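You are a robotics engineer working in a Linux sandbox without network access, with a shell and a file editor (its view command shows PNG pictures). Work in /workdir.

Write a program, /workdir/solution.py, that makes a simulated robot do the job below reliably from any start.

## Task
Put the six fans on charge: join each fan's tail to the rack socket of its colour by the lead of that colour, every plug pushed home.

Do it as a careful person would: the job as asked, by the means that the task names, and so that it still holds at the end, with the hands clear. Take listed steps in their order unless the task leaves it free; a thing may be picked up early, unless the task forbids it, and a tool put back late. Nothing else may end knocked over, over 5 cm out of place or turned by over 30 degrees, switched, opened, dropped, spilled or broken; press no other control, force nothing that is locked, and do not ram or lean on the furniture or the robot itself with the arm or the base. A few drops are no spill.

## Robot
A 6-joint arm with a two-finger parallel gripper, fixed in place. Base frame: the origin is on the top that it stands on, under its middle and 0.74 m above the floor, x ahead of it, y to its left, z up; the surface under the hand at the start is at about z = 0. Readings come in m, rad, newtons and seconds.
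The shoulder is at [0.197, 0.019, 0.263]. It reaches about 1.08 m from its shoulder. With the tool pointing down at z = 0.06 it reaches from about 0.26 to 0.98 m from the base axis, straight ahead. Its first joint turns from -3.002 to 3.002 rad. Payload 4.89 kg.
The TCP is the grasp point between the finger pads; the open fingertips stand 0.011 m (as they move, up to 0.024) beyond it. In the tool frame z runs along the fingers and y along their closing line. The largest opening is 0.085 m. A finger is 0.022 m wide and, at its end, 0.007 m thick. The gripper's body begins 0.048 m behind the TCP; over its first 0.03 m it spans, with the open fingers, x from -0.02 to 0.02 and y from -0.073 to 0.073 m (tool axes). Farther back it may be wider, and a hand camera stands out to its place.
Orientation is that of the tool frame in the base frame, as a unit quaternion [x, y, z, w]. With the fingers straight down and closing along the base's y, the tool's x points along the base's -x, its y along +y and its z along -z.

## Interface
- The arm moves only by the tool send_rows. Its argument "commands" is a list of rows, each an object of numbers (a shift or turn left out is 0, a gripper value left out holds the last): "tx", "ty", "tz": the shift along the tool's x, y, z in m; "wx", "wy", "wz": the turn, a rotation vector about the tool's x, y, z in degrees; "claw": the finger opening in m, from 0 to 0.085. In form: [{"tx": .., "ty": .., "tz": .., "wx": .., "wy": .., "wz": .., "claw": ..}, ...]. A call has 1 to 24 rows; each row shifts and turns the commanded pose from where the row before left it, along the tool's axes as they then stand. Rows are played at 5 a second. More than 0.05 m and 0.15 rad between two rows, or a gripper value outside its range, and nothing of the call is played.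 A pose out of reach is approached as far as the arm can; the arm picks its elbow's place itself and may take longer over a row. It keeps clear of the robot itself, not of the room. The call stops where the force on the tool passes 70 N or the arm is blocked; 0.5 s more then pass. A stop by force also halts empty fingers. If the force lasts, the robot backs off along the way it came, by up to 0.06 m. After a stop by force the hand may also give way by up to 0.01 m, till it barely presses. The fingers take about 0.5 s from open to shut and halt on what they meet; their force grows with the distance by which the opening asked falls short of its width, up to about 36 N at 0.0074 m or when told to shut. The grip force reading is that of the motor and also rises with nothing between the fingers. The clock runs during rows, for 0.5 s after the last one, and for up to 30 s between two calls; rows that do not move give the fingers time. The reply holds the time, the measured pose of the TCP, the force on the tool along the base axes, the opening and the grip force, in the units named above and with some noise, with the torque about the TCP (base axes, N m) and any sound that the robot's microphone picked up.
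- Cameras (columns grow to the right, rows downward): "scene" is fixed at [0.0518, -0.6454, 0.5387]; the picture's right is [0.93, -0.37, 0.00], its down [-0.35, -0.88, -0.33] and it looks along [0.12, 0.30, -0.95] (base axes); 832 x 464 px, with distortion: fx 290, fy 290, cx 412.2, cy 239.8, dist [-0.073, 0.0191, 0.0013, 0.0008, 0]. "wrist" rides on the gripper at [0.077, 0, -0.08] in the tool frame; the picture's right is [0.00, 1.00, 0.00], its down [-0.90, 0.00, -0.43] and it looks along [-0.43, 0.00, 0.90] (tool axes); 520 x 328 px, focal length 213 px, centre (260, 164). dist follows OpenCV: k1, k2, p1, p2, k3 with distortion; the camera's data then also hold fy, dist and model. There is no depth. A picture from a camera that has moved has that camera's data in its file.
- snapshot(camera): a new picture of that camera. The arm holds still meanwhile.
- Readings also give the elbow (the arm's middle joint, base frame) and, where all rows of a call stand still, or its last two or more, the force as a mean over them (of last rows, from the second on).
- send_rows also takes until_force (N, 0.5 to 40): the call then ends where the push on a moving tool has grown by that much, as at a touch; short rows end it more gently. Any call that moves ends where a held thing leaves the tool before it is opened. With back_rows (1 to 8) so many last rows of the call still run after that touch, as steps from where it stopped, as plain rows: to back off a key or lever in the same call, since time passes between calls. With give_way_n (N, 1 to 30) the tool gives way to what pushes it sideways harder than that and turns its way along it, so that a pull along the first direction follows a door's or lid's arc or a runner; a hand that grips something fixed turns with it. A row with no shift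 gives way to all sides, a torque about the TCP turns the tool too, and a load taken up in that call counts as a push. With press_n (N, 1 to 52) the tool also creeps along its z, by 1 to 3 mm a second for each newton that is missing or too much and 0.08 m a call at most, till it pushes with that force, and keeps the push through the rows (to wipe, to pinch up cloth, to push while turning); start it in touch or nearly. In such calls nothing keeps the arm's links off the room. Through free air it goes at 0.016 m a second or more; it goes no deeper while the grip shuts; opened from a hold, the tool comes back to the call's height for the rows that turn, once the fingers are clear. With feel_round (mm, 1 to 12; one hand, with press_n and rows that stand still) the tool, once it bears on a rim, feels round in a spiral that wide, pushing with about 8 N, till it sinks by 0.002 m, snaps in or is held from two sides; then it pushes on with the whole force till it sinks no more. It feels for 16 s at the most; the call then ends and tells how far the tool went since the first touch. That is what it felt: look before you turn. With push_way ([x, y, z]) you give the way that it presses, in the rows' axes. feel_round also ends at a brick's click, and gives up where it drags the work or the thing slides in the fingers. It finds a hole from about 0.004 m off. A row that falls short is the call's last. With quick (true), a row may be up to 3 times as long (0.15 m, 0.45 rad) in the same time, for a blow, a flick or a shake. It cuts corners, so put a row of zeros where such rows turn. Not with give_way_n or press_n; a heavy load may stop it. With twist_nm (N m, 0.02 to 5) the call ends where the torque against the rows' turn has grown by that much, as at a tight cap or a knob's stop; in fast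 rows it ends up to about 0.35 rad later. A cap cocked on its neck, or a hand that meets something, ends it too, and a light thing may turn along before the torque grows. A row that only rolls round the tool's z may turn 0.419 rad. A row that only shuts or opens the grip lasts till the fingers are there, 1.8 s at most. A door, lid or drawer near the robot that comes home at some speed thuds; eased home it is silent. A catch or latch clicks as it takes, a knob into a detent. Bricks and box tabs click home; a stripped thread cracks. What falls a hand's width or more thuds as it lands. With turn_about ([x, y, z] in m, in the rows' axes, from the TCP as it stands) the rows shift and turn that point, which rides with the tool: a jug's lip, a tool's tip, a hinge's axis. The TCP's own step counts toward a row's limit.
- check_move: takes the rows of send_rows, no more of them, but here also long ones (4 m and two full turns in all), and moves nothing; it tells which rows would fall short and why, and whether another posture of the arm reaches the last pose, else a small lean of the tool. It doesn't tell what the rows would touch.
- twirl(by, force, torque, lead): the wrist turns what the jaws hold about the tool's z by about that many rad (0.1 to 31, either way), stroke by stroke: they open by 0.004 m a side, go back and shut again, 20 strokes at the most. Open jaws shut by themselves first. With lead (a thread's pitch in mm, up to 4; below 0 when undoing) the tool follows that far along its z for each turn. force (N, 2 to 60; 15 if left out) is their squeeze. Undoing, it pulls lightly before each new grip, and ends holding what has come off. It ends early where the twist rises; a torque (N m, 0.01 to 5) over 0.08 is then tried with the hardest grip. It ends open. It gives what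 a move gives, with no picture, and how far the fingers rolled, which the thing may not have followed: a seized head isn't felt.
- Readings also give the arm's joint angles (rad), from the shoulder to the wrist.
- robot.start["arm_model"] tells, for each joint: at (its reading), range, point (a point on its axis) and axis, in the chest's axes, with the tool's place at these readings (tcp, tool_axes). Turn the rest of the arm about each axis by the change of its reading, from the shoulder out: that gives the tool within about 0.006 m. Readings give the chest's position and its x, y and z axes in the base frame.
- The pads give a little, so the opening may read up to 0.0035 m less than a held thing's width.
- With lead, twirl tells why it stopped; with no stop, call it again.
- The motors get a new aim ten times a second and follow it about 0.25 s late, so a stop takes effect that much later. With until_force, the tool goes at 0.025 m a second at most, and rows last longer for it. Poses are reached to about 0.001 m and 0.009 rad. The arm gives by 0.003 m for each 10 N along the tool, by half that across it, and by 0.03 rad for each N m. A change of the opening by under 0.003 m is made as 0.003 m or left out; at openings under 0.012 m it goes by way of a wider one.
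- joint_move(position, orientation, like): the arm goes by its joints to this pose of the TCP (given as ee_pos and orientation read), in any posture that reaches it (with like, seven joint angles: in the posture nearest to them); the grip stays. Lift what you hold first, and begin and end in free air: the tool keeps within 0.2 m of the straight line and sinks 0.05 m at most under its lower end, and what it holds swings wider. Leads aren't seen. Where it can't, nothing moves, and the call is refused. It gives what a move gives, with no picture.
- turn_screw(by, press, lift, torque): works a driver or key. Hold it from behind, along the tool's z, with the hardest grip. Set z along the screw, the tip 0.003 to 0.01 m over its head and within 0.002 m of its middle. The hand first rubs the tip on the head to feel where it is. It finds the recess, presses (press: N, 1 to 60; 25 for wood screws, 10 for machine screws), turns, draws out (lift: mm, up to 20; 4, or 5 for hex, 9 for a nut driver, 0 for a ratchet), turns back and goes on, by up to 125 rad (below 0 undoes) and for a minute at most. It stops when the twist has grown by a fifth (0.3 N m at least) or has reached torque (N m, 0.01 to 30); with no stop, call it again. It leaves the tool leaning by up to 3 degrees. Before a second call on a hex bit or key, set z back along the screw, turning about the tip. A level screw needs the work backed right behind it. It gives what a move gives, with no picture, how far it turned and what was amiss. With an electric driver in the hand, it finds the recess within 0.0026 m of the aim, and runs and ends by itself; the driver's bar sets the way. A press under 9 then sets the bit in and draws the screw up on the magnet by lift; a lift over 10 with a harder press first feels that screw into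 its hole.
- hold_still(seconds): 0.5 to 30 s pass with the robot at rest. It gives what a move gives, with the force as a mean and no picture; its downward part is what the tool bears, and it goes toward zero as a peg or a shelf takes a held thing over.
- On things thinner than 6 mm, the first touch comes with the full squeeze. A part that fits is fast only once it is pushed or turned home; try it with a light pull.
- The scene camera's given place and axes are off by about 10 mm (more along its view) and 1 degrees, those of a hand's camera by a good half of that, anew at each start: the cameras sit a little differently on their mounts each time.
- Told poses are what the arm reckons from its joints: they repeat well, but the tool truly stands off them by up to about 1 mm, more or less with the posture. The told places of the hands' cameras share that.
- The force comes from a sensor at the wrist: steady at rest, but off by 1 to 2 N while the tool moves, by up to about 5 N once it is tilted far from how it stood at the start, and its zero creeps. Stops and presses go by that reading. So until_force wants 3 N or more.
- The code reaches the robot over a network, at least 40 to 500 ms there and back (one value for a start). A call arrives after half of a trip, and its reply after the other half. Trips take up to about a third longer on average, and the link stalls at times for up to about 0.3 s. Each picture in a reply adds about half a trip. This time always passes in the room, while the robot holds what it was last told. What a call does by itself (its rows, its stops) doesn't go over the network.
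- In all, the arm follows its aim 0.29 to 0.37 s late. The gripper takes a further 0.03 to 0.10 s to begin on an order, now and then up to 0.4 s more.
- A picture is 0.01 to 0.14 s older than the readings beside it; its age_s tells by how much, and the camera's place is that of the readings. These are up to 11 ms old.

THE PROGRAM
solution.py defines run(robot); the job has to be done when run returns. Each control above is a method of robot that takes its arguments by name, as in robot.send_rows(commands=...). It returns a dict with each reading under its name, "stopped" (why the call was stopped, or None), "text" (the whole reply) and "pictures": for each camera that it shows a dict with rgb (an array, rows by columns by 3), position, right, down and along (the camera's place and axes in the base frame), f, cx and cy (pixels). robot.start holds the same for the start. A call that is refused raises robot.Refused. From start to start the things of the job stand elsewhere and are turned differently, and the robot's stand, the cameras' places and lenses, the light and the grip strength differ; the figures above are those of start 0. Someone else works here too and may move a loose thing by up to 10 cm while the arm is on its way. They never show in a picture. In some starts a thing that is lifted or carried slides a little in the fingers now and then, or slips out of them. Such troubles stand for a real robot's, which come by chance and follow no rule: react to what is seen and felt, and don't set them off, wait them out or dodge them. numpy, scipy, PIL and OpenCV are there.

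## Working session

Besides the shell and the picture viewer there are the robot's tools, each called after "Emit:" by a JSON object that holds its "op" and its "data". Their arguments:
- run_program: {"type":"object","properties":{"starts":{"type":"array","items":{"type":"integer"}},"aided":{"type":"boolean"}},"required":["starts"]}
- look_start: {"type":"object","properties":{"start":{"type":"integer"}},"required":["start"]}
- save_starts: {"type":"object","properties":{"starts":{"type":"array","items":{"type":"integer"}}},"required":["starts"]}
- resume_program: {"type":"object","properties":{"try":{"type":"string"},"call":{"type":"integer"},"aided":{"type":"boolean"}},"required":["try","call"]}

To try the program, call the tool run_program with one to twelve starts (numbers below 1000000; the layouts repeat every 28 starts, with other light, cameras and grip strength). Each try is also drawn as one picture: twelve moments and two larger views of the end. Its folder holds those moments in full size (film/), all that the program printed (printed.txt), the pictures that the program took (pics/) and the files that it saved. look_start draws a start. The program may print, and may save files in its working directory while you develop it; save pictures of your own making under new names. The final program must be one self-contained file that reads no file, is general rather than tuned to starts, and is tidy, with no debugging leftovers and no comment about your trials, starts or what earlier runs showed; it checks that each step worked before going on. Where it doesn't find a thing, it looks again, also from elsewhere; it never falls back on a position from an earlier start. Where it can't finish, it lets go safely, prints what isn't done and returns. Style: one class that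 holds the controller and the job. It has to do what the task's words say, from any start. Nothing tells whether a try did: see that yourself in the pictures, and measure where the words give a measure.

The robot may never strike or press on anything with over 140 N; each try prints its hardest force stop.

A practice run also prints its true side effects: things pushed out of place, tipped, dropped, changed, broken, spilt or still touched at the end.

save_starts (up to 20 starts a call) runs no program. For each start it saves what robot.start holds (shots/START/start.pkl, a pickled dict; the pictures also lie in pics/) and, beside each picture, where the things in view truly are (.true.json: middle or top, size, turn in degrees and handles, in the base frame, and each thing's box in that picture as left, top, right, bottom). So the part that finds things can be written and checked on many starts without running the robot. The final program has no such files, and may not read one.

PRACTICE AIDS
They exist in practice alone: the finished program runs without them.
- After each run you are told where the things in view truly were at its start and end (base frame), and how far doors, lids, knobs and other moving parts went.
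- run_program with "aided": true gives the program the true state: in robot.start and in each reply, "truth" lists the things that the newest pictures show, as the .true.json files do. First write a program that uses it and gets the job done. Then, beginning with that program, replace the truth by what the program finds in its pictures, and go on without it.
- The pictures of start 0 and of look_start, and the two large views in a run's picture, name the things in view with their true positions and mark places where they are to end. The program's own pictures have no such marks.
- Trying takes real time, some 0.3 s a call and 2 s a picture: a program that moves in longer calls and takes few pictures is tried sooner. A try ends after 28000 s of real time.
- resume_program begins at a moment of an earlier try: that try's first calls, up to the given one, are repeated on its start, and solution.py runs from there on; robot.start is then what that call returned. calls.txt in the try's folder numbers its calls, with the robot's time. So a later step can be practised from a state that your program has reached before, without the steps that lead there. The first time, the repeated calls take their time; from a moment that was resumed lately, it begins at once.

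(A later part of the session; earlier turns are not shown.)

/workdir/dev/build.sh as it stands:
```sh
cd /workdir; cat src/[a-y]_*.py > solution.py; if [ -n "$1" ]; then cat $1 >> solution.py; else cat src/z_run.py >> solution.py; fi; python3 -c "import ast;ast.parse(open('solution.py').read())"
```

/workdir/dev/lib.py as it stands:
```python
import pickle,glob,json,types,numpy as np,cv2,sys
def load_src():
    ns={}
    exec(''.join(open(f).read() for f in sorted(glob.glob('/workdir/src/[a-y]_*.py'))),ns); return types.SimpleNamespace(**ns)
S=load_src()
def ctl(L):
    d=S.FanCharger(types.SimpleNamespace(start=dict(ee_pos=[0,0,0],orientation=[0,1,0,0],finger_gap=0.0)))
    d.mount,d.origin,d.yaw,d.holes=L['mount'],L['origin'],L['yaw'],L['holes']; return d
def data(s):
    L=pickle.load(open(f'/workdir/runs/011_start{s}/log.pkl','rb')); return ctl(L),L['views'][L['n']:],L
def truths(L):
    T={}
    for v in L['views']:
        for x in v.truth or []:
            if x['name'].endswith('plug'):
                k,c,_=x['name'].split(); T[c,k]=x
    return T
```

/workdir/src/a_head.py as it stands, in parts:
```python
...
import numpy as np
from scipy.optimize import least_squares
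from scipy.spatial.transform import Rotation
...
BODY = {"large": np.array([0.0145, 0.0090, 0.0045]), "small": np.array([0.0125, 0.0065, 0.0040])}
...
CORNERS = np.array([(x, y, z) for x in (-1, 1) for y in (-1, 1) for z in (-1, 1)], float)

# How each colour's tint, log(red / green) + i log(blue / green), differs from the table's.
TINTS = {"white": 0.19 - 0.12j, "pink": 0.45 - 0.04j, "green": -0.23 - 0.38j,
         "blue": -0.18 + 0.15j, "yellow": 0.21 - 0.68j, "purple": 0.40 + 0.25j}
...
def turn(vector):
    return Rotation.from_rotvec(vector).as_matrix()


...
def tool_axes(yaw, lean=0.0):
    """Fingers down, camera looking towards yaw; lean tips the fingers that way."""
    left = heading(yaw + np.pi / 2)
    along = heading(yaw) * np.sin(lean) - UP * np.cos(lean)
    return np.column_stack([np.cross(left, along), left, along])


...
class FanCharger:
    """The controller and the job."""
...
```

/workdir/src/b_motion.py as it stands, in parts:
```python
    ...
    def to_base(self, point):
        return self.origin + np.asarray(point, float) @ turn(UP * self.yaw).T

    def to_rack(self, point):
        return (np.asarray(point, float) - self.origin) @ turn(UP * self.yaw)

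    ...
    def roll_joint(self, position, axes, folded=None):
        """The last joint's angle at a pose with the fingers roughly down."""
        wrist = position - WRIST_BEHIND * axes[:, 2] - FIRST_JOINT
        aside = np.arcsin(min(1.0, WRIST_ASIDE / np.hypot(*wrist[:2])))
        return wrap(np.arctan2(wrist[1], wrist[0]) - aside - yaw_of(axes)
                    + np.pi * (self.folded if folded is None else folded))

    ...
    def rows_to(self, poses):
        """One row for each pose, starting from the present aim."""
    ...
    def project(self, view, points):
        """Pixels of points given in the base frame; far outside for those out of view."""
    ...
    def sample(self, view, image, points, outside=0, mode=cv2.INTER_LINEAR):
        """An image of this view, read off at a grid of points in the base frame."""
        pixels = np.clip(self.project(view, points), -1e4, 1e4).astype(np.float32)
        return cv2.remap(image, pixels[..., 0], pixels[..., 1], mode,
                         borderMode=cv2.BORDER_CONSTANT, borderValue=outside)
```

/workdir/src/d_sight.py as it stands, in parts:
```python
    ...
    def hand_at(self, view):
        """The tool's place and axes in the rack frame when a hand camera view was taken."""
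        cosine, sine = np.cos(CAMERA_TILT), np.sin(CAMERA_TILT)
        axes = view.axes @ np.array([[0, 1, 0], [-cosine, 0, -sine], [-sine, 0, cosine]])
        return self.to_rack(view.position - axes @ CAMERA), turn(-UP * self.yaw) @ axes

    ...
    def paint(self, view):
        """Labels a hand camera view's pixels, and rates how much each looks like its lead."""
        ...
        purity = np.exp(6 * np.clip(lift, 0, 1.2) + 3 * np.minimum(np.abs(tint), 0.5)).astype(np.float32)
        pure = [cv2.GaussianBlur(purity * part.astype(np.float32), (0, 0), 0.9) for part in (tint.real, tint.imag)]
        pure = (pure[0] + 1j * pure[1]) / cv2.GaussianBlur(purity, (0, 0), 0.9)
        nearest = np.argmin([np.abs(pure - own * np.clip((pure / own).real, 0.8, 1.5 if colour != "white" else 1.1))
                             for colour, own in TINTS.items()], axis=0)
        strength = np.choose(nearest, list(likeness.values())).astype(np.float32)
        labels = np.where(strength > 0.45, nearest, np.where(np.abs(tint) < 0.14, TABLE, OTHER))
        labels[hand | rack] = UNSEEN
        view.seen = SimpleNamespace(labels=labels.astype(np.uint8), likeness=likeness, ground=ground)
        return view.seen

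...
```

Emit:
{"op": "run_program", "data": {"starts": [0], "aided": true}}

```text
start 0: the program ran to its end; ended at 502 s after 271 calls; force stops 0; side effects: none; picture: runs/019_start0/film.png
truly, at the start (base frame, m): white lead middle [0.19, -0.413, 0.002]; small white plug middle [0.26, -0.376, 0.004], turned -81.0 degrees; large white plug middle [0.268, -0.428, 0.005], turned -81.0 degrees; pink lead middle [0.153, -0.26, 0.002]; small pink plug middle [0.228, -0.234, 0.004], turned -90.0 degrees; large pink plug middle [0.227, -0.287, 0.005], turned -90.0 degrees; green lead middle [0.174, -0.566, 0.002]; small green plug middle [0.253, -0.561, 0.004], turned -105.0 degrees; large green plug middle [0.239, -0.612, 0.005], turned -105.0 degrees; blue lead middle [0.185, -0.498, 0.002]; small blue plug middle [0.257, -0.467, 0.004], turned -86.0 degrees; large blue plug middle [0.261, -0.52, 0.005], turned -86.0 degrees; yellow lead middle [0.158, -0.871, 0.002]; small yellow plug middle [0.231, -0.841, 0.004], turned -86.0 degrees; large yellow plug middle [0.234, -0.894, 0.005], turned -86.0 degrees; purple lead middle [0.122, -0.734, 0.002]
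truly, at the end (base frame, m): white lead middle [0.202, -0.281, 0.009]; small white plug middle [0.237, -0.227, 0.004], turned -73.0 degrees; large white plug middle [0.297, -0.283, 0.027], turned -89.0 degrees; pink lead middle [0.227, -0.364, 0.028]; small pink plug middle [0.299, -0.34, 0.06], turned -89.0 degrees; large pink plug middle [0.299, -0.393, 0.026], turned -89.0 degrees; green lead middle [0.063, -0.421, 0.003]; small green plug middle [0.121, -0.381, 0.004], turned -82.0 degrees; large green plug middle [0.15, -0.431, 0.005], turned -83.0 degrees; blue lead middle [0.212, -0.6, 0.009]; small blue plug middle [0.266, -0.561, 0.004], turned -88.0 degrees; large blue plug middle [0.301, -0.613, 0.026], turned -89.0 degrees; yellow lead middle [0.158, -0.871, 0.002]; small yellow plug middle [0.231, -0.841, 0.004], turned -86.0 degrees; large yellow plug middle [0.234, -0.894, 0.005], turned -86.0 degrees; purple lead middle [0.122, -0.734, 0.002]
Setback: the small blue plug did not enter.
Setback: the small blue plug did not enter.
Setback: the small blue plug did not enter.
Setback: the small white plug is not in the fingers.
Setback: the wrist would not fold: it found no way there; nothing moved.
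Setback: the wrist would not fold: it found no way there; nothing moved.
Setback: the wrist would not fold: it found no way there; nothing moved.
Setback: the wrist would not fold: it found no way there; nothing moved.
Setback: the wrist would not fold: it found no way there; nothing moved.
Setback: the wrist would not fold: it found no way there; nothing moved.
Setback: the wrist would not fold: it found no way there; nothing moved.
Setback: the wrist would not fold: it found no way there; nothing moved.
Setback: the wrist would not fold: it found no way there; nothing moved.
Setback: the wrist would not fold: it found no way there; nothing moved.
Setback: the wrist would not fold: it found no way there; nothing moved.
Setback: the wrist would not fold: it found no way there; nothing moved.
home 4 pictures 58 real 508 cpu 45
```

```bash
cd /workdir && grep -v "fold\|STEP v[45]" runs/019_start0/dev.txt | cut -c1-190 | head -90
```

```text
  28 rack [ 3.152e-01 -5.578e-01  5.000e-04] 0.68 mount [-1.2, -2.9, 4.2] [-0.44  0.45  0.08]
  35 STEP v11 lay_aside large white awk 0.00 covered  loose 12 home 0
  42  seen v12 [-46.2, 130.2, 4.9] 8 flat roll 0 cost 0.11 TRUE [-45.6, 130.4, 4.5] 8 90 [0.0, 0.009]
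  42  aside to [-240.0, 80.0, 4.0] 45
  51  grip z 22.9 gap 0.0179 36.0
  51  held v13 [-0.2, -0.6, 0.7] pitch 2.0 mis 0.21 [-4.9, 0.0, 19.1] TRUE [-45.6, 129.4, 4.5] 8 90 [0.0, 0.009]
  77 STEP v15 connect large pink awk 0.00 covered  loose 12 home 0
  85  seen v16 [-85.4, 271.8, 6.3] 0 flat roll 0 cost 0.11 TRUE [-84.9, 271.8, 4.5] -1 90 [0.0, 0.009]
  94  grip z 23.1 gap 0.0179 35.8
  94  held v17 [0.2, 0.1, 0.1] pitch 3.8 mis 0.04 [-4.2, 0.0, 19.3] TRUE [-85.0, 270.8, 4.5] -1 90 [0.0, 0.009]
 106  held v18 [0.6, 0.2, -0.3] pitch 4.7 mis 0.09 [-4.2, 0.0, 19.3] TRUE [-58.2, 164.5, 25.5] 0 90 [0.022, 0.031]
 108    push d -5.1 [-33.7, 164.8, 45.5] F [-1.0, 0.5, 0.8] gap 0.0179 None
 110    push d 3.0 [-25.5, 164.5, 46.0] F [-5.1, -0.6, -0.8] gap 0.0179 None
 113   heard snap
 113    push d 9.8 [-18.6, 164.6, 45.8] F [-1.6, 0.2, -0.6] gap 0.0179 stopped in row 9: the force on the tool changed by as much a
 122 STEP v20 connect small pink awk 0.00 covered  loose 11 home 1
 130  seen v21 [-72.9, 226.0, 5.2] 23 flat roll 0 cost 0.12 TRUE [-74.5, 225.7, 3.5] 23 90 [0.0, 0.008]
 138  grip z 23.4 gap 0.0127 35.8
 138  held v22 [0.3, -0.1, 0.6] pitch 6.0 mis 0.03 [-4.7, 0.0, 19.9] TRUE [-73.5, 224.7, 3.5] 23 90 [0.0, 0.008]
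 142  held v23 [0.6, -0.2, 0.2] pitch 3.7 mis 0.01 [-4.7, 0.0, 19.9] TRUE [-83.6, 217.8, 60.5] 0 90 [0.057, 0.065]
 145    push d -4.9 [-29.2, 218.4, 80.2] F [-0.3, 0.3, 0.5] gap 0.0127 None
 147    push d 1.8 [-22.4, 218.1, 80.4] F [-5.2, 3.3, 7.5] gap 0.0127 None
 149   heard snap
 149    push d 7.7 [-16.4, 218.0, 80.0] F [-1.2, -0.4, -0.3] gap 0.0133 stopped in row 8: the force on the tool changed by as much a
 158 STEP v25 lay_aside large green awk 0.00 covered {'white'} loose 10 home 2
 165  seen v26 [-77.5, -52.8, 5.1] -15 flat roll 4 cost 0.08 TRUE [-76.8, -53.3, 4.5] -16 90 [0.0, 0.009]
 165  aside to [-170.0, 130.0, 4.0] 0
 173  grip z 22.9 gap 0.0179 35.4
 173  held v27 [0.4, 0.1, 0.4] pitch 0.1 mis 0.03 [-4.8, 0.0, 18.9] TRUE [-77.8, -53.3, 4.5] -16 90 [0.0, 0.009]
 198 STEP v29 connect large blue awk 0.00 covered {'green', 'white'} loose 10 home 2
 205  seen v30 [-54.7, 38.6, 4.9] 4 flat roll 0 cost 0.05 TRUE [-53.7, 38.4, 4.5] 3 90 [0.0, 0.009]
 213  grip z 23.0 gap 0.0179 35.3
 213  held v31 [-0.2, -0.8, 0.1] pitch 3.0 mis 0.08 [-5.3, -0.0, 19.3] TRUE [-53.7, 39.4, 4.5] 4 90 [0.0, 0.009]
 225  held v32 [-0.5, -0.7, 0.6] pitch 5.4 mis 0.11 [-5.3, -0.0, 19.3] TRUE [-58.8, -55.5, 25.5] 0 90 [0.022, 0.031]
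 228    push d -5.2 [-35.0, -55.4, 45.1] F [-0.1, 0.5, 0.6] gap 0.0179 None
 230    push d 2.3 [-27.3, -55.2, 45.8] F [-5.5, 0.3, 2.0] gap 0.0179 None
 232   heard snap
 232    push d 9.6 [-19.8, -55.3, 45.9] F [-1.6, 0.2, 0.6] gap 0.0179 stopped in row 9: the force on the tool changed by as much a
 241 STEP v34 connect small blue awk 0.00 covered {'green', 'white'} loose 9 home 3
 248  seen v35 [-75.8, 4.5, 4.1] 25 flat roll 0 cost 0.07 TRUE [-77.1, 3.7, 3.5] 24 90 [0.0, 0.008]
 256  grip z 23.2 gap 0.0127 35.6
 256  held v36 [-0.3, -0.4, 1.2] pitch 5.0 mis 0.07 [-4.9, 0.0, 19.7] TRUE [-76.1, 3.7, 3.5] 24 90 [0.0, 0.008]
 260  held v37 [-0.9, -0.4, 1.9] pitch 7.5 mis 0.29 [-4.9, 0.0, 19.7] TRUE [-83.2, -2.2, 59.5] 0 90 [0.056, 0.064]
 263    push d -5.1 [-29.6, -1.6, 79.3] F [-0.9, 1.0, 1.4] gap 0.0127 None
 265    push d 1.4 [-23.0, -2.0, 80.2] F [-7.6, 1.9, 4.0] gap 0.0127 None
 267    push d -30.5 [-55.0, -1.6, 79.8] F [0.3, 0.6, 1.0] gap 0.0127 None
 267 SETBACK the small blue plug did not enter
 282 STEP v39 connect small blue awk 0.70 covered {'green'} loose 9 home 3
 288  seen v40 [-48.8, -1.7, 4.4] 1 flat roll 0 cost 0.06 TRUE [-49.2, -1.6, 3.5] 1 90 [0.0, 0.008]
 296  grip z 23.5 gap 0.0133 35.7
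 296  held v41 [-0.1, -0.7, 0.3] pitch 1.3 mis 0.07 [-4.9, 0.0, 19.9] TRUE [-49.2, -2.6, 3.5] 2 90 [0.0, 0.008]
 300  held v42 [-0.6, -0.5, 1.4] pitch 6.1 mis 0.11 [-4.9, 0.0, 19.9] TRUE [-83.2, -2.2, 59.5] 0 90 [0.056, 0.064]
 302    push d -4.9 [-29.4, -2.1, 79.8] F [-0.4, 0.4, 0.9] gap 0.0127 None
 304    push d 0.8 [-23.4, -2.1, 80.3] F [-5.8, 1.3, 2.6] gap 0.0127 None
 306    push d -31.1 [-55.4, -1.9, 79.7] F [0.4, 0.5, 1.2] gap 0.0127 None
 306 SETBACK the small blue plug did not enter
 326  seen v45 [-49.5, -3.0, 4.5] 1 flat roll 0 cost 0.06 TRUE [-50.2, -2.6, 3.5] 1 89 [0.0, 0.008]
 335  grip z 23.3 gap 0.0133 35.9
 335  held v46 [-0.1, -0.8, 0.5] pitch 2.4 mis 0.09 [-4.9, -0.0, 19.7] TRUE [-50.2, -3.6, 3.5] 0 90 [0.0, 0.008]
 339  held v47 [-0.7, -0.6, 1.8] pitch 4.8 mis 0.30 [-4.9, -0.0, 19.7] TRUE [-83.2, -2.2, 59.5] 0 89 [0.056, 0.064]
 341    push d -4.8 [-29.3, -2.1, 79.6] F [-0.7, 0.9, 1.6] gap 0.0133 None
 343    push d 1.4 [-22.9, -2.4, 80.1] F [-6.4, -0.0, 2.3] gap 0.0133 None
 345    push d -29.8 [-54.3, -1.8, 79.6] F [0.5, 1.0, 1.3] gap 0.0127 None
 345 SETBACK the small blue plug did not enter
 366  seen v50 [-235.0, 81.3, 5.0] 57 flat roll 0 cost 0.10 TRUE [-235.2, 81.6, 4.5] 57 87 [0.0, 0.011]
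 375  grip z 23.0 gap 0.0179 35.6
 375  held v51 [-0.3, -0.6, 0.0] pitch 0.3 mis 0.14 [-4.8, -0.0, 19.2] TRUE [-235.2, 82.6, 4.5] 57 87 [0.0, 0.011]
 390  held v52 [-1.1, -0.4, 1.0] pitch 2.8 mis 0.61 [-4.8, -0.0, 19.2] TRUE [-59.9, 274.5, 27.5] 0 87 [0.022, 0.033]
 393    push d -3.9 [-33.2, 274.9, 45.4] F [-0.4, 1.0, 0.7] gap 0.0179 None
 395    push d 2.7 [-26.5, 274.7, 46.0] F [-2.8, -2.6, -10.9] gap 0.0179 None
 398   heard snap
 398    push d 9.8 [-19.2, 274.9, 45.5] F [1.0, -2.9, -9.5] gap 0.0179 stopped in row 9: the force on the tool changed by as much a
 416   SHORT [-249.4, 220.8, 249.5] [-231.2, 184.2, 250.1] [-231.2, 184.0, 250.0] None [-1.848, -0.209, 0.0, 2.276, 2.063, 1.613, -1.497]
 426  seen v55 [-74.8, 329.8, 4.2] 23 flat roll 1 cost 0.14 TRUE [-75.3, 329.7, 3.5] 23 90 [0.0, 0.008]
 434  grip z 23.5 gap 0.0127 35.7
 434  held v56 [-0.2, -0.7, 0.7] pitch 2.8 mis 0.37 [-5.2, -0.0, 20.0] TRUE [-75.3, 329.7, 3.5] 23 90 [0.0, 0.008]
 438 SETBACK the small white plug is not in the fingers
```

```bash
cd /workdir
cat >> dev/lib.py <<'E'
def run_log(name):
    L=pickle.load(open(glob.glob(f'/workdir/runs/{name}*/log.pkl')[0],'rb'))
    for v in L['views']: v.rgb=cv2.imdecode(v.rgb,1); v.seen=None
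    return ctl(L),L['views']
PAL=np.array([(255,255,255),(255,140,180),(80,255,80),(40,120,255),(255,255,0),(190,60,255),(30,40,60),(90,60,30),(0,0,0)],np.uint8)
def sheet(ims,cols,out='/workdir/dev/a.png'):
    ims=list(ims)
    while len(ims)%cols: ims.append(np.zeros_like(ims[0]))
    cv2.imwrite(out,np.vstack([np.hstack(ims[i:i+cols]) for i in range(0,len(ims),cols)])[...,::-1])
def tag(im,t): im=np.ascontiguousarray(im); cv2.putText(im,str(t),(3,14),0,0.5,(255,255,0),1); return im
E
cat > dev/v.py <<'E'
from lib import *
# v.py run cols scale i j k...
d,V=run_log(sys.argv[1]); sc=float(sys.argv[3])
sheet([tag(cv2.resize(V[int(i)].rgb,None,fx=sc,fy=sc,interpolation=cv2.INTER_AREA if sc<1 else cv2.INTER_CUBIC),i) for i in sys.argv[4:]],int(sys.argv[2]))
E
cat > dev/h.py <<'E'
from lib import *
d,V=run_log(sys.argv[1]); ims=[]
for v in V:
    if v.held:
        c=np.s_[170:280,225:295]
        ims.append(np.vstack([tag(cv2.resize(x[c],None,fx=2.2,fy=2.2,interpolation=cv2.INTER_CUBIC if i==0 else cv2.INTER_NEAREST),v.n) for i,x in enumerate((v.rgb,PAL[d.paint(v).labels]))]))
sheet(ims[:20],10)
E
cd dev; python3 h.py 019
```

```text
(no output)
```

View /workdir/dev/a.png

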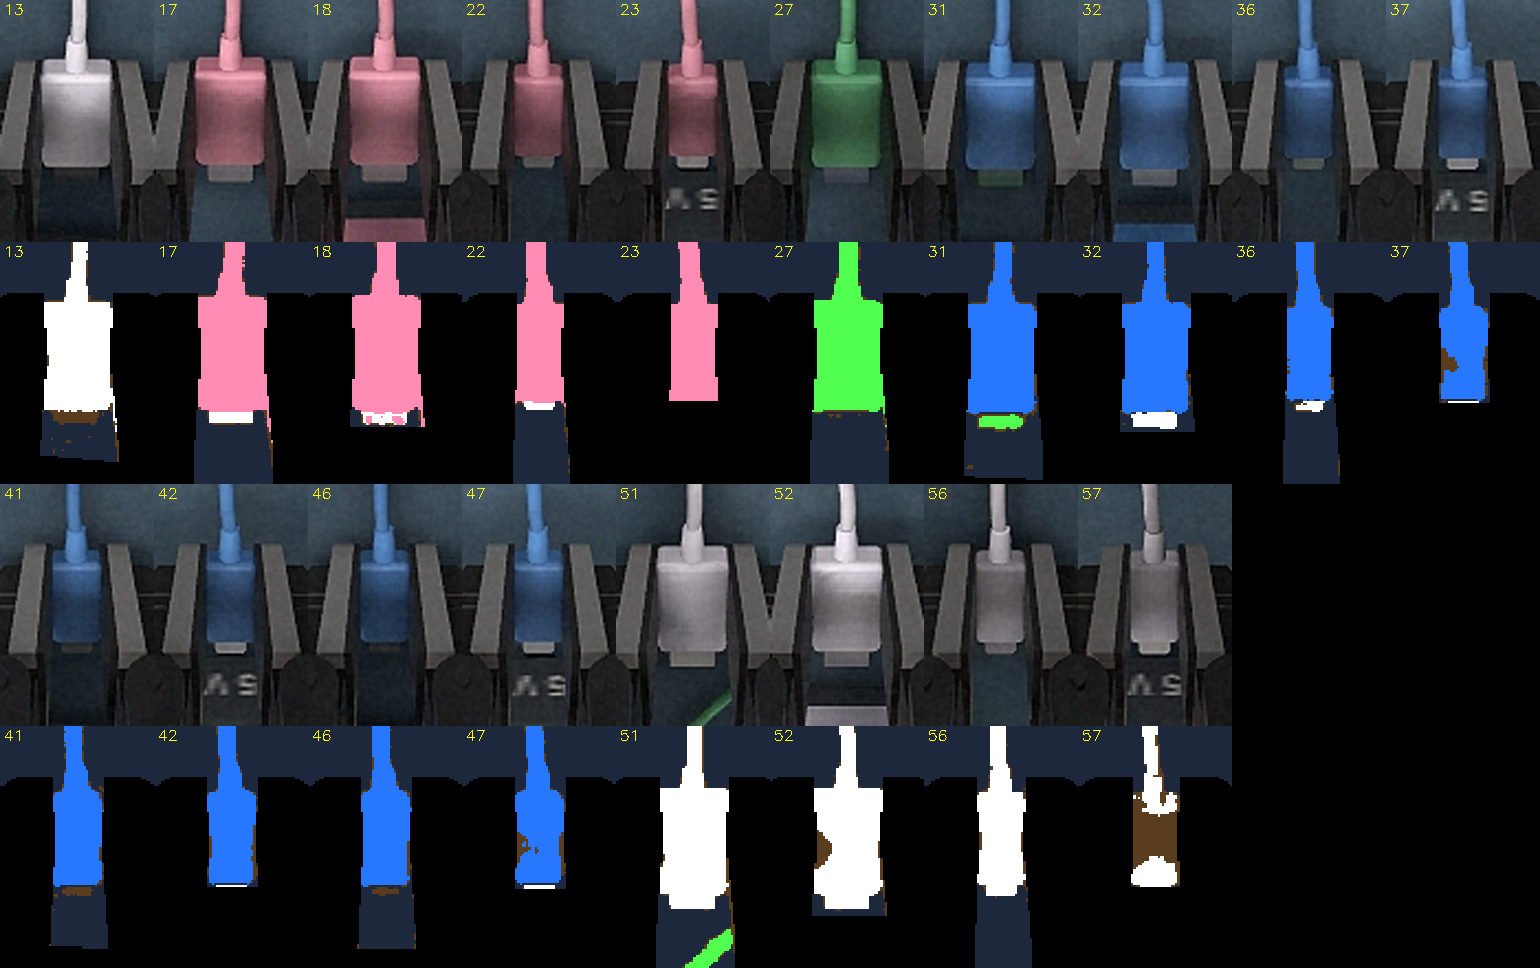

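View /workdir/runs/019_start0/film.png

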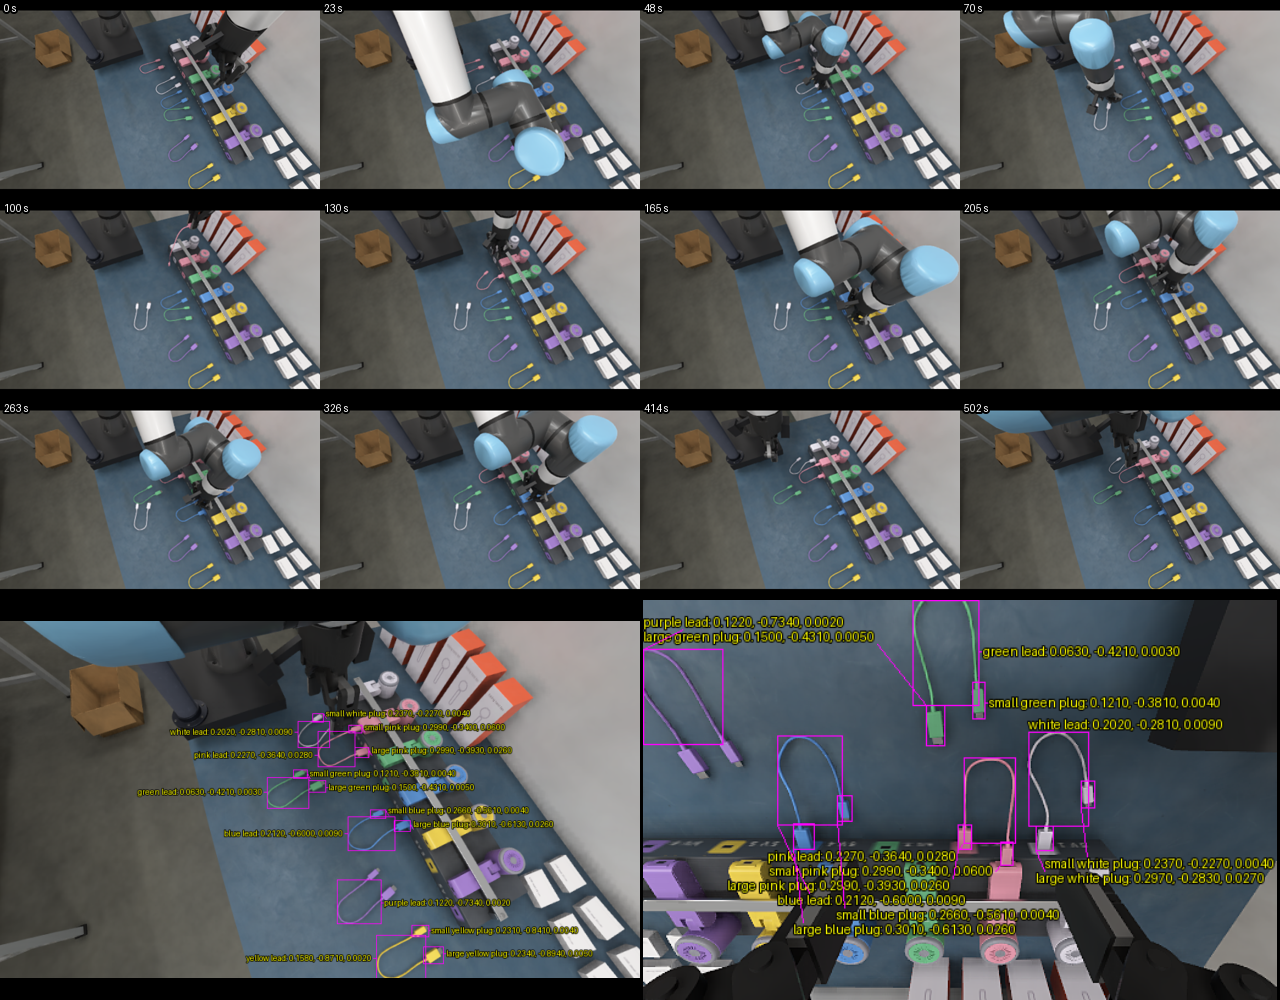

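```bash
cd /workdir && cat > dev/t_reach3.py <<'E'

import re
def run(robot):
    d=FanCharger(robot)
    def place(r,az,z): return np.array([0.06+r*np.cos(az),r*np.sin(az),z])
    az0=np.arctan2(d.aim[1],d.aim[0]-0.06); whys={}
    def scan(r,z,sign,roll=0):
        def P(az):
            p=place(r,az,z); return p,tool_axes(d.roll_joint(p,tool_axes(0.0))-roll)
        azs=az0+sign*np.arange(0,23)*0.11
        t=robot.check_move(commands=d.rows_to([P(a) for a in azs])).get('would fall short')
        if not t: return '   ok   '
        n=int(re.search(r'row (\d+)',t).group(1)); why=re.search(r'\(row \d+: (.*?);',t).group(1)
        whys.setdefault(why,len(whys))
        return '%5.2f:%d '%(azs[n-1],whys[why])
    print('az0',az0,'cam',robot.start['pictures']['scene']['position'])
    roll=d.roll_joint(d.aim,d.aim_axes)
    for z in (0.03,0.15,0.25,0.32):
        print(z,*[scan(r,z,np.sign(az0),roll) for r in (0.3,0.34,0.4,0.5,0.6,0.7)])
    print(whys)
E
bash dev/build.sh dev/t_reach3.py
```

```text
(no output)
```

Emit:
{"op": "run_program", "data": {"starts": [0,7], "aided": true}}

```text
start 0: the program ran to its end; ended at 9 s after 24 calls; force stops 0; side effects: none; picture: runs/020_start0/film.png
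truly, at the start (base frame, m): white lead middle [0.19, -0.413, 0.002]; small white plug middle [0.26, -0.376, 0.004], turned -81.0 degrees; large white plug middle [0.268, -0.428, 0.005], turned -81.0 degrees; pink lead middle [0.153, -0.26, 0.002]; small pink plug middle [0.228, -0.234, 0.004], turned -90.0 degrees; large pink plug middle [0.227, -0.287, 0.005], turned -90.0 degrees; green lead middle [0.174, -0.566, 0.002]; small green plug middle [0.253, -0.561, 0.004], turned -105.0 degrees; large green plug middle [0.239, -0.612, 0.005], turned -105.0 degrees; blue lead middle [0.185, -0.498, 0.002]; small blue plug middle [0.257, -0.467, 0.004], turned -86.0 degrees; large blue plug middle [0.261, -0.52, 0.005], turned -86.0 degrees; yellow lead middle [0.158, -0.871, 0.002]; small yellow plug middle [0.231, -0.841, 0.004], turned -86.0 degrees; large yellow plug middle [0.234, -0.894, 0.005], turned -86.0 degrees; purple lead middle [0.122, -0.734, 0.002]
truly, at the end (base frame, m): white lead middle [0.19, -0.413, 0.002]; small white plug middle [0.26, -0.376, 0.004], turned -81.0 degrees; large white plug middle [0.268, -0.428, 0.005], turned -81.0 degrees; pink lead middle [0.153, -0.26, 0.002]; small pink plug middle [0.228, -0.234, 0.004], turned -90.0 degrees; large pink plug middle [0.227, -0.287, 0.005], turned -90.0 degrees; green lead middle [0.174, -0.566, 0.002]; small green plug middle [0.253, -0.561, 0.004], turned -105.0 degrees; large green plug middle [0.239, -0.612, 0.005], turned -105.0 degrees; blue lead middle [0.185, -0.498, 0.002]; small blue plug middle [0.257, -0.467, 0.004], turned -86.0 degrees; large blue plug middle [0.261, -0.52, 0.005], turned -86.0 degrees; yellow lead middle [0.158, -0.871, 0.002]; small yellow plug middle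 [0.231, -0.841, 0.004], turned -86.0 degrees; large yellow plug middle [0.234, -0.894, 0.005], turned -86.0 degrees; purple lead middle [0.122, -0.734, 0.002]
az0 -1.191968186943377 cam [ 0.0518 -0.6454  0.5387]
0.03 -1.52:0  -1.52:0  -1.63:0  -1.74:0  -1.85:0  -2.07:0 
0.15 -1.52:0  -1.52:0  -1.63:0  -1.74:0  -1.74:0  -1.85:0 
0.25 -1.52:0  -1.52:0  -1.52:0  -1.74:0  -1.74:0  -1.85:0 
0.32 -1.52:0  -1.52:0  -1.52:0  -1.74:0  -1.74:0  -1.85:0 
{"the arm would meet the robot's body": 0}

start 7: the program ran to its end; ended at 7 s after 24 calls; force stops 0; side effects: none; picture: runs/020_start7/film.png
truly, at the start (base frame, m): white lead middle [0.222, 0.365, 0.002]; small white plug middle [0.148, 0.337, 0.004], turned 92.0 degrees; large white plug middle [0.147, 0.39, 0.005], turned 92.0 degrees; pink lead middle [0.309, 0.318, 0.002]; small pink plug middle [0.249, 0.267, 0.004], turned 112.0 degrees; large pink plug middle [0.23, 0.316, 0.005], turned 112.0 degrees; green lead middle [0.223, 0.603, 0.006]; small green plug middle [0.147, 0.576, 0.004], turned 81.0 degrees; large green plug middle [0.156, 0.628, 0.005], turned 81.0 degrees; blue lead middle [0.25, 0.469, 0.002]; small blue plug middle [0.172, 0.459, 0.004], turned 78.0 degrees; large blue plug middle [0.184, 0.511, 0.005], turned 78.0 degrees; yellow lead middle [0.239, 0.814, 0.002]; large yellow plug middle [0.174, 0.86, 0.005], turned 75.0 degrees; purple lead middle [0.289, 0.654, 0.003]; small purple plug middle [0.217, 0.621, 0.005], turned 95.0 degrees
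truly, at the end (base frame, m): white lead middle [0.222, 0.365, 0.002]; small white plug middle [0.148, 0.337, 0.004], turned 92.0 degrees; large white plug middle [0.147, 0.39, 0.005], turned 92.0 degrees; pink lead middle [0.309, 0.318, 0.002]; small pink plug middle [0.249, 0.267, 0.004], turned 112.0 degrees; large pink plug middle [0.23, 0.316, 0.005], turned 112.0 degrees; green lead middle [0.223, 0.603, 0.006]; small green plug middle [0.147, 0.576, 0.004], turned 81.0 degrees; large green plug middle [0.156, 0.628, 0.005], turned 81.0 degrees; blue lead middle [0.25, 0.469, 0.002]; small blue plug middle [0.172, 0.459, 0.004], turned 78.0 degrees; large blue plug middle [0.184, 0.511, 0.005], turned 78.0 degrees; yellow lead middle [0.239, 0.814, 0.002]; large yellow plug middle [0.174, 0.86, 0.005], turned 75.0 degrees; purple lead middle [0.289, 0.654, 0.003]; small purple plug middle [0.217, 0.621, 0.005], turned 95.0 degrees
az0 0.582092506875629 cam [ 0.3995 -0.4852  0.5503]
0.03  2.67:0   2.67:0   2.56:0   2.56:0   2.45:0   2.45:0 
0.15  1.90:0   2.23:0   2.56:0   2.56:0   2.45:0   2.45:0 
0.25  1.02:0   1.13:0   2.01:0   2.45:0   2.45:0   2.45:0 
0.32  1.02:0   1.02:0   1.79:0   2.45:0   2.45:0   2.45:0 
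{"the arm would meet the robot's body": 0}
```

```bash
cd /workdir
python3 - <<'E'
p='src/d_sight.py'; s=open(p).read()
s=s.replace('''view.seen = SimpleNamespace(labels=labels.astype(np.uint8), likeness=likeness, ground=ground)''','''view.seen = SimpleNamespace(labels=labels.astype(np.uint8), likeness=likeness,
                                    ground=ground, tint=tint, level=level)''')
s+='''
    def body_ends(self, view, plug):
        """The pixels where a held plug's shoulders end, at its back and front; or None."""
        seen, half = self.paint(view), BODY[plug.kind]
        position, axes = self.hand_at(view)
        own = TINTS[plug.colour]
        image = (np.clip((seen.tint / own).real * abs(own) / 0.25, -0.3, 1.6) + 0.8 * seen.level).astype(np.float32)
        along = np.arange(-0.034, 0.034, 0.0002)
        across = np.outer((-1, 1), np.linspace(half[1] - 0.0022, half[1] - 0.0010, 3)).ravel()
        grid = np.stack([*np.meshgrid(along, across), np.zeros((len(across), len(along)))], -1)
        points = self.to_base(position + (plug.place + grid @ plug.axes.T) @ axes.T)
        rise = gaussian_filter1d(self.sample(view, image, points).mean(0), 2.5, order=1) * 8
        back, front = np.meshgrid(along, along, indexing="ij")
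        length = 2 * half[0] + 1.2 * half[2]
        score = (np.sqrt(np.maximum(np.outer(rise, np.ones_like(rise)), 0) * np.maximum(-rise, 0))
                 - 0.1 * ((front - back - length) / 0.005) ** 2 - 0.1 * ((front + back) / 0.02) ** 2)
        if score.max() < 0.15:
            return None
        ends = list(np.unravel_index(score.argmax(), score.shape))
        return self.project(view, points[[1, 4]][:, ends]).reshape(-1, 2)

    def fit_held(self, view, plug, doubt):
        """How a held plug has moved from its supposed pose: (ahead, up, nose down); or None."""
        ends = self.body_ends(view, plug)
        if ends is None:
            return None
        position, axes = self.hand_at(view)

        def misfit(values):
            place, own_axes = self.shifted(plug, values * doubt)
            rims = self.project(view, self.to_base(position + (place + RIMS[plug.kind] @ own_axes.T) @ axes.T))
            rows = ends[:, 1].reshape(2, 2).mean(0)
            return np.r_[(rims[:, 1].min() - rows[0]) / 0.3, (rims[:, 1].max() - rows[1]) / 0.3, values]

        return least_squares(misfit, np.zeros(3)).x * doubt

    @staticmethod
    def shifted(plug, change):
        return plug.place + plug.axes @ (change[0], 0, change[1]), plug.axes @ turn((0, change[2], 0))
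'''
open(p,'w').write(s)
p='src/a_head.py'; s=open(p).read()
s=s.replace('from scipy.optimize','from scipy.ndimage import gaussian_filter1d\nfrom scipy.optimize')
s=s.replace('''
# How each colour's tint''','''RIMS = {kind: CORNERS * (half - 0.0005) for kind, half in BODY.items()}

# How each colour's tint''')
open(p,'w').write(s)
E
cd dev; cat > h2.py <<'E'
from lib import *
d,V=run_log(sys.argv[1]); ims=[]
for v in V:
    if v.held and v.held.square:
        h=v.held; e=d.body_ends(v,h); ch=d.fit_held(v,h,np.array([.0006,.003,.15]))
        T=[x for x in v.truth or [] if x['name']==f'{h.kind} {h.colour} plug']
        tr=''
        if T:
            p,a=d.hand_at(v); tr=(((d.to_rack(T[0]['centre'])-p)@a-h.place)*1e3*(-1,1,-1)).round(1),T[0]['tilt']
        print(v.n,h.kind,h.colour,None if e is None else e[:2,1].round(2),None if ch is None else (ch*(1e3,1e3,57.3)).round(1),tr)
        im=cv2.resize(v.rgb[170:280,225:295],None,fx=2.2,fy=2.2,interpolation=cv2.INTER_CUBIC)
        if e is not None:
            for q in e: cv2.circle(im,tuple(np.round((q-(225,170)+.5)*2.2-.5).astype(int).tolist()),1,(255,0,0),-1)
        ims.append(tag(im,v.n))
sheet(ims[:40],10)
E
python3 h2.py 019
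```

```text
13 large white [196.61 245.57] [-0.  -0.5 -2.2] (array([ 0.1, -0.8, -0. ]), 90)
17 large pink [194.62 244.91] [-0.1 -0.6 -6.1] (array([ 0.4, -0.7,  0. ]), 90)
18 large pink [194.61 245.14] [-0.1 -0.6 -6.8] (array([ 0.5, -0.3, -1. ]), 90)
22 small pink [197.68 241.42] [-0.2 -1.  -9.6] (array([-1. , -0.4, -0. ]), 90)
23 small pink [198.02 241.44] [-0.1 -0.8 -8.1] (array([-1.2, -0.8, -0. ]), 90)
27 large green [196.71 245.97] [-0.  -0.4 -2.8] (array([ 0.2, -0.3, -0.4]), 90)
31 large blue [197.28 247.66] [-0.   0.3 -6.1] (array([1.1, 0. , 0.3]), 90)
32 large blue [197.62 247.45] [-0.   0.4 -4.3] (array([ 0.3, -0.2, -0.3]), 90)
36 small blue [199.11 241.64] [-0.1 -0.6 -4.4] (array([-0.7,  0.2, -0.6]), 90)
37 small blue [199.72 241.16] [-0.  -0.5 -0.7] (array([-1.2, -0.7, -0.8]), 90)
41 small blue [199.4  242.29] [-0.1 -0.  -5.2] (array([-0.7, -0.6, -0.3]), 90)
42 small blue [199.4  241.32] [-0.  -0.4 -2.2] (array([-0.3, -0.5, -0.3]), 90)
46 small blue [199.07 242.36] [-0.1 -0.4 -6.9] (array([-0.8, -0.9, -0.4]), 90)
47 small blue [199.7  240.89] [-0.  -0.6 -0.1] (array([-0.7, -0.3, -0.5]), 89)
51 large white [197.55 246.  ] [ 0.   0.3 -0.3] (array([ 0.5, -0.1,  0. ]), 87)
52 large white [197.58 245.79] [0.  0.3 0.3] (array([ 0.1, -0.2,  0.8]), 87)
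56 small white [199.48 241.59] [-0.1 -0.5 -3.3] (array([-0.6, -0.5, -0.3]), 90)
57 small white [199.79 241.84] [-0.  -0.3 -2.8] (array([-0.9, -0.3, -0.1]), 90)
```

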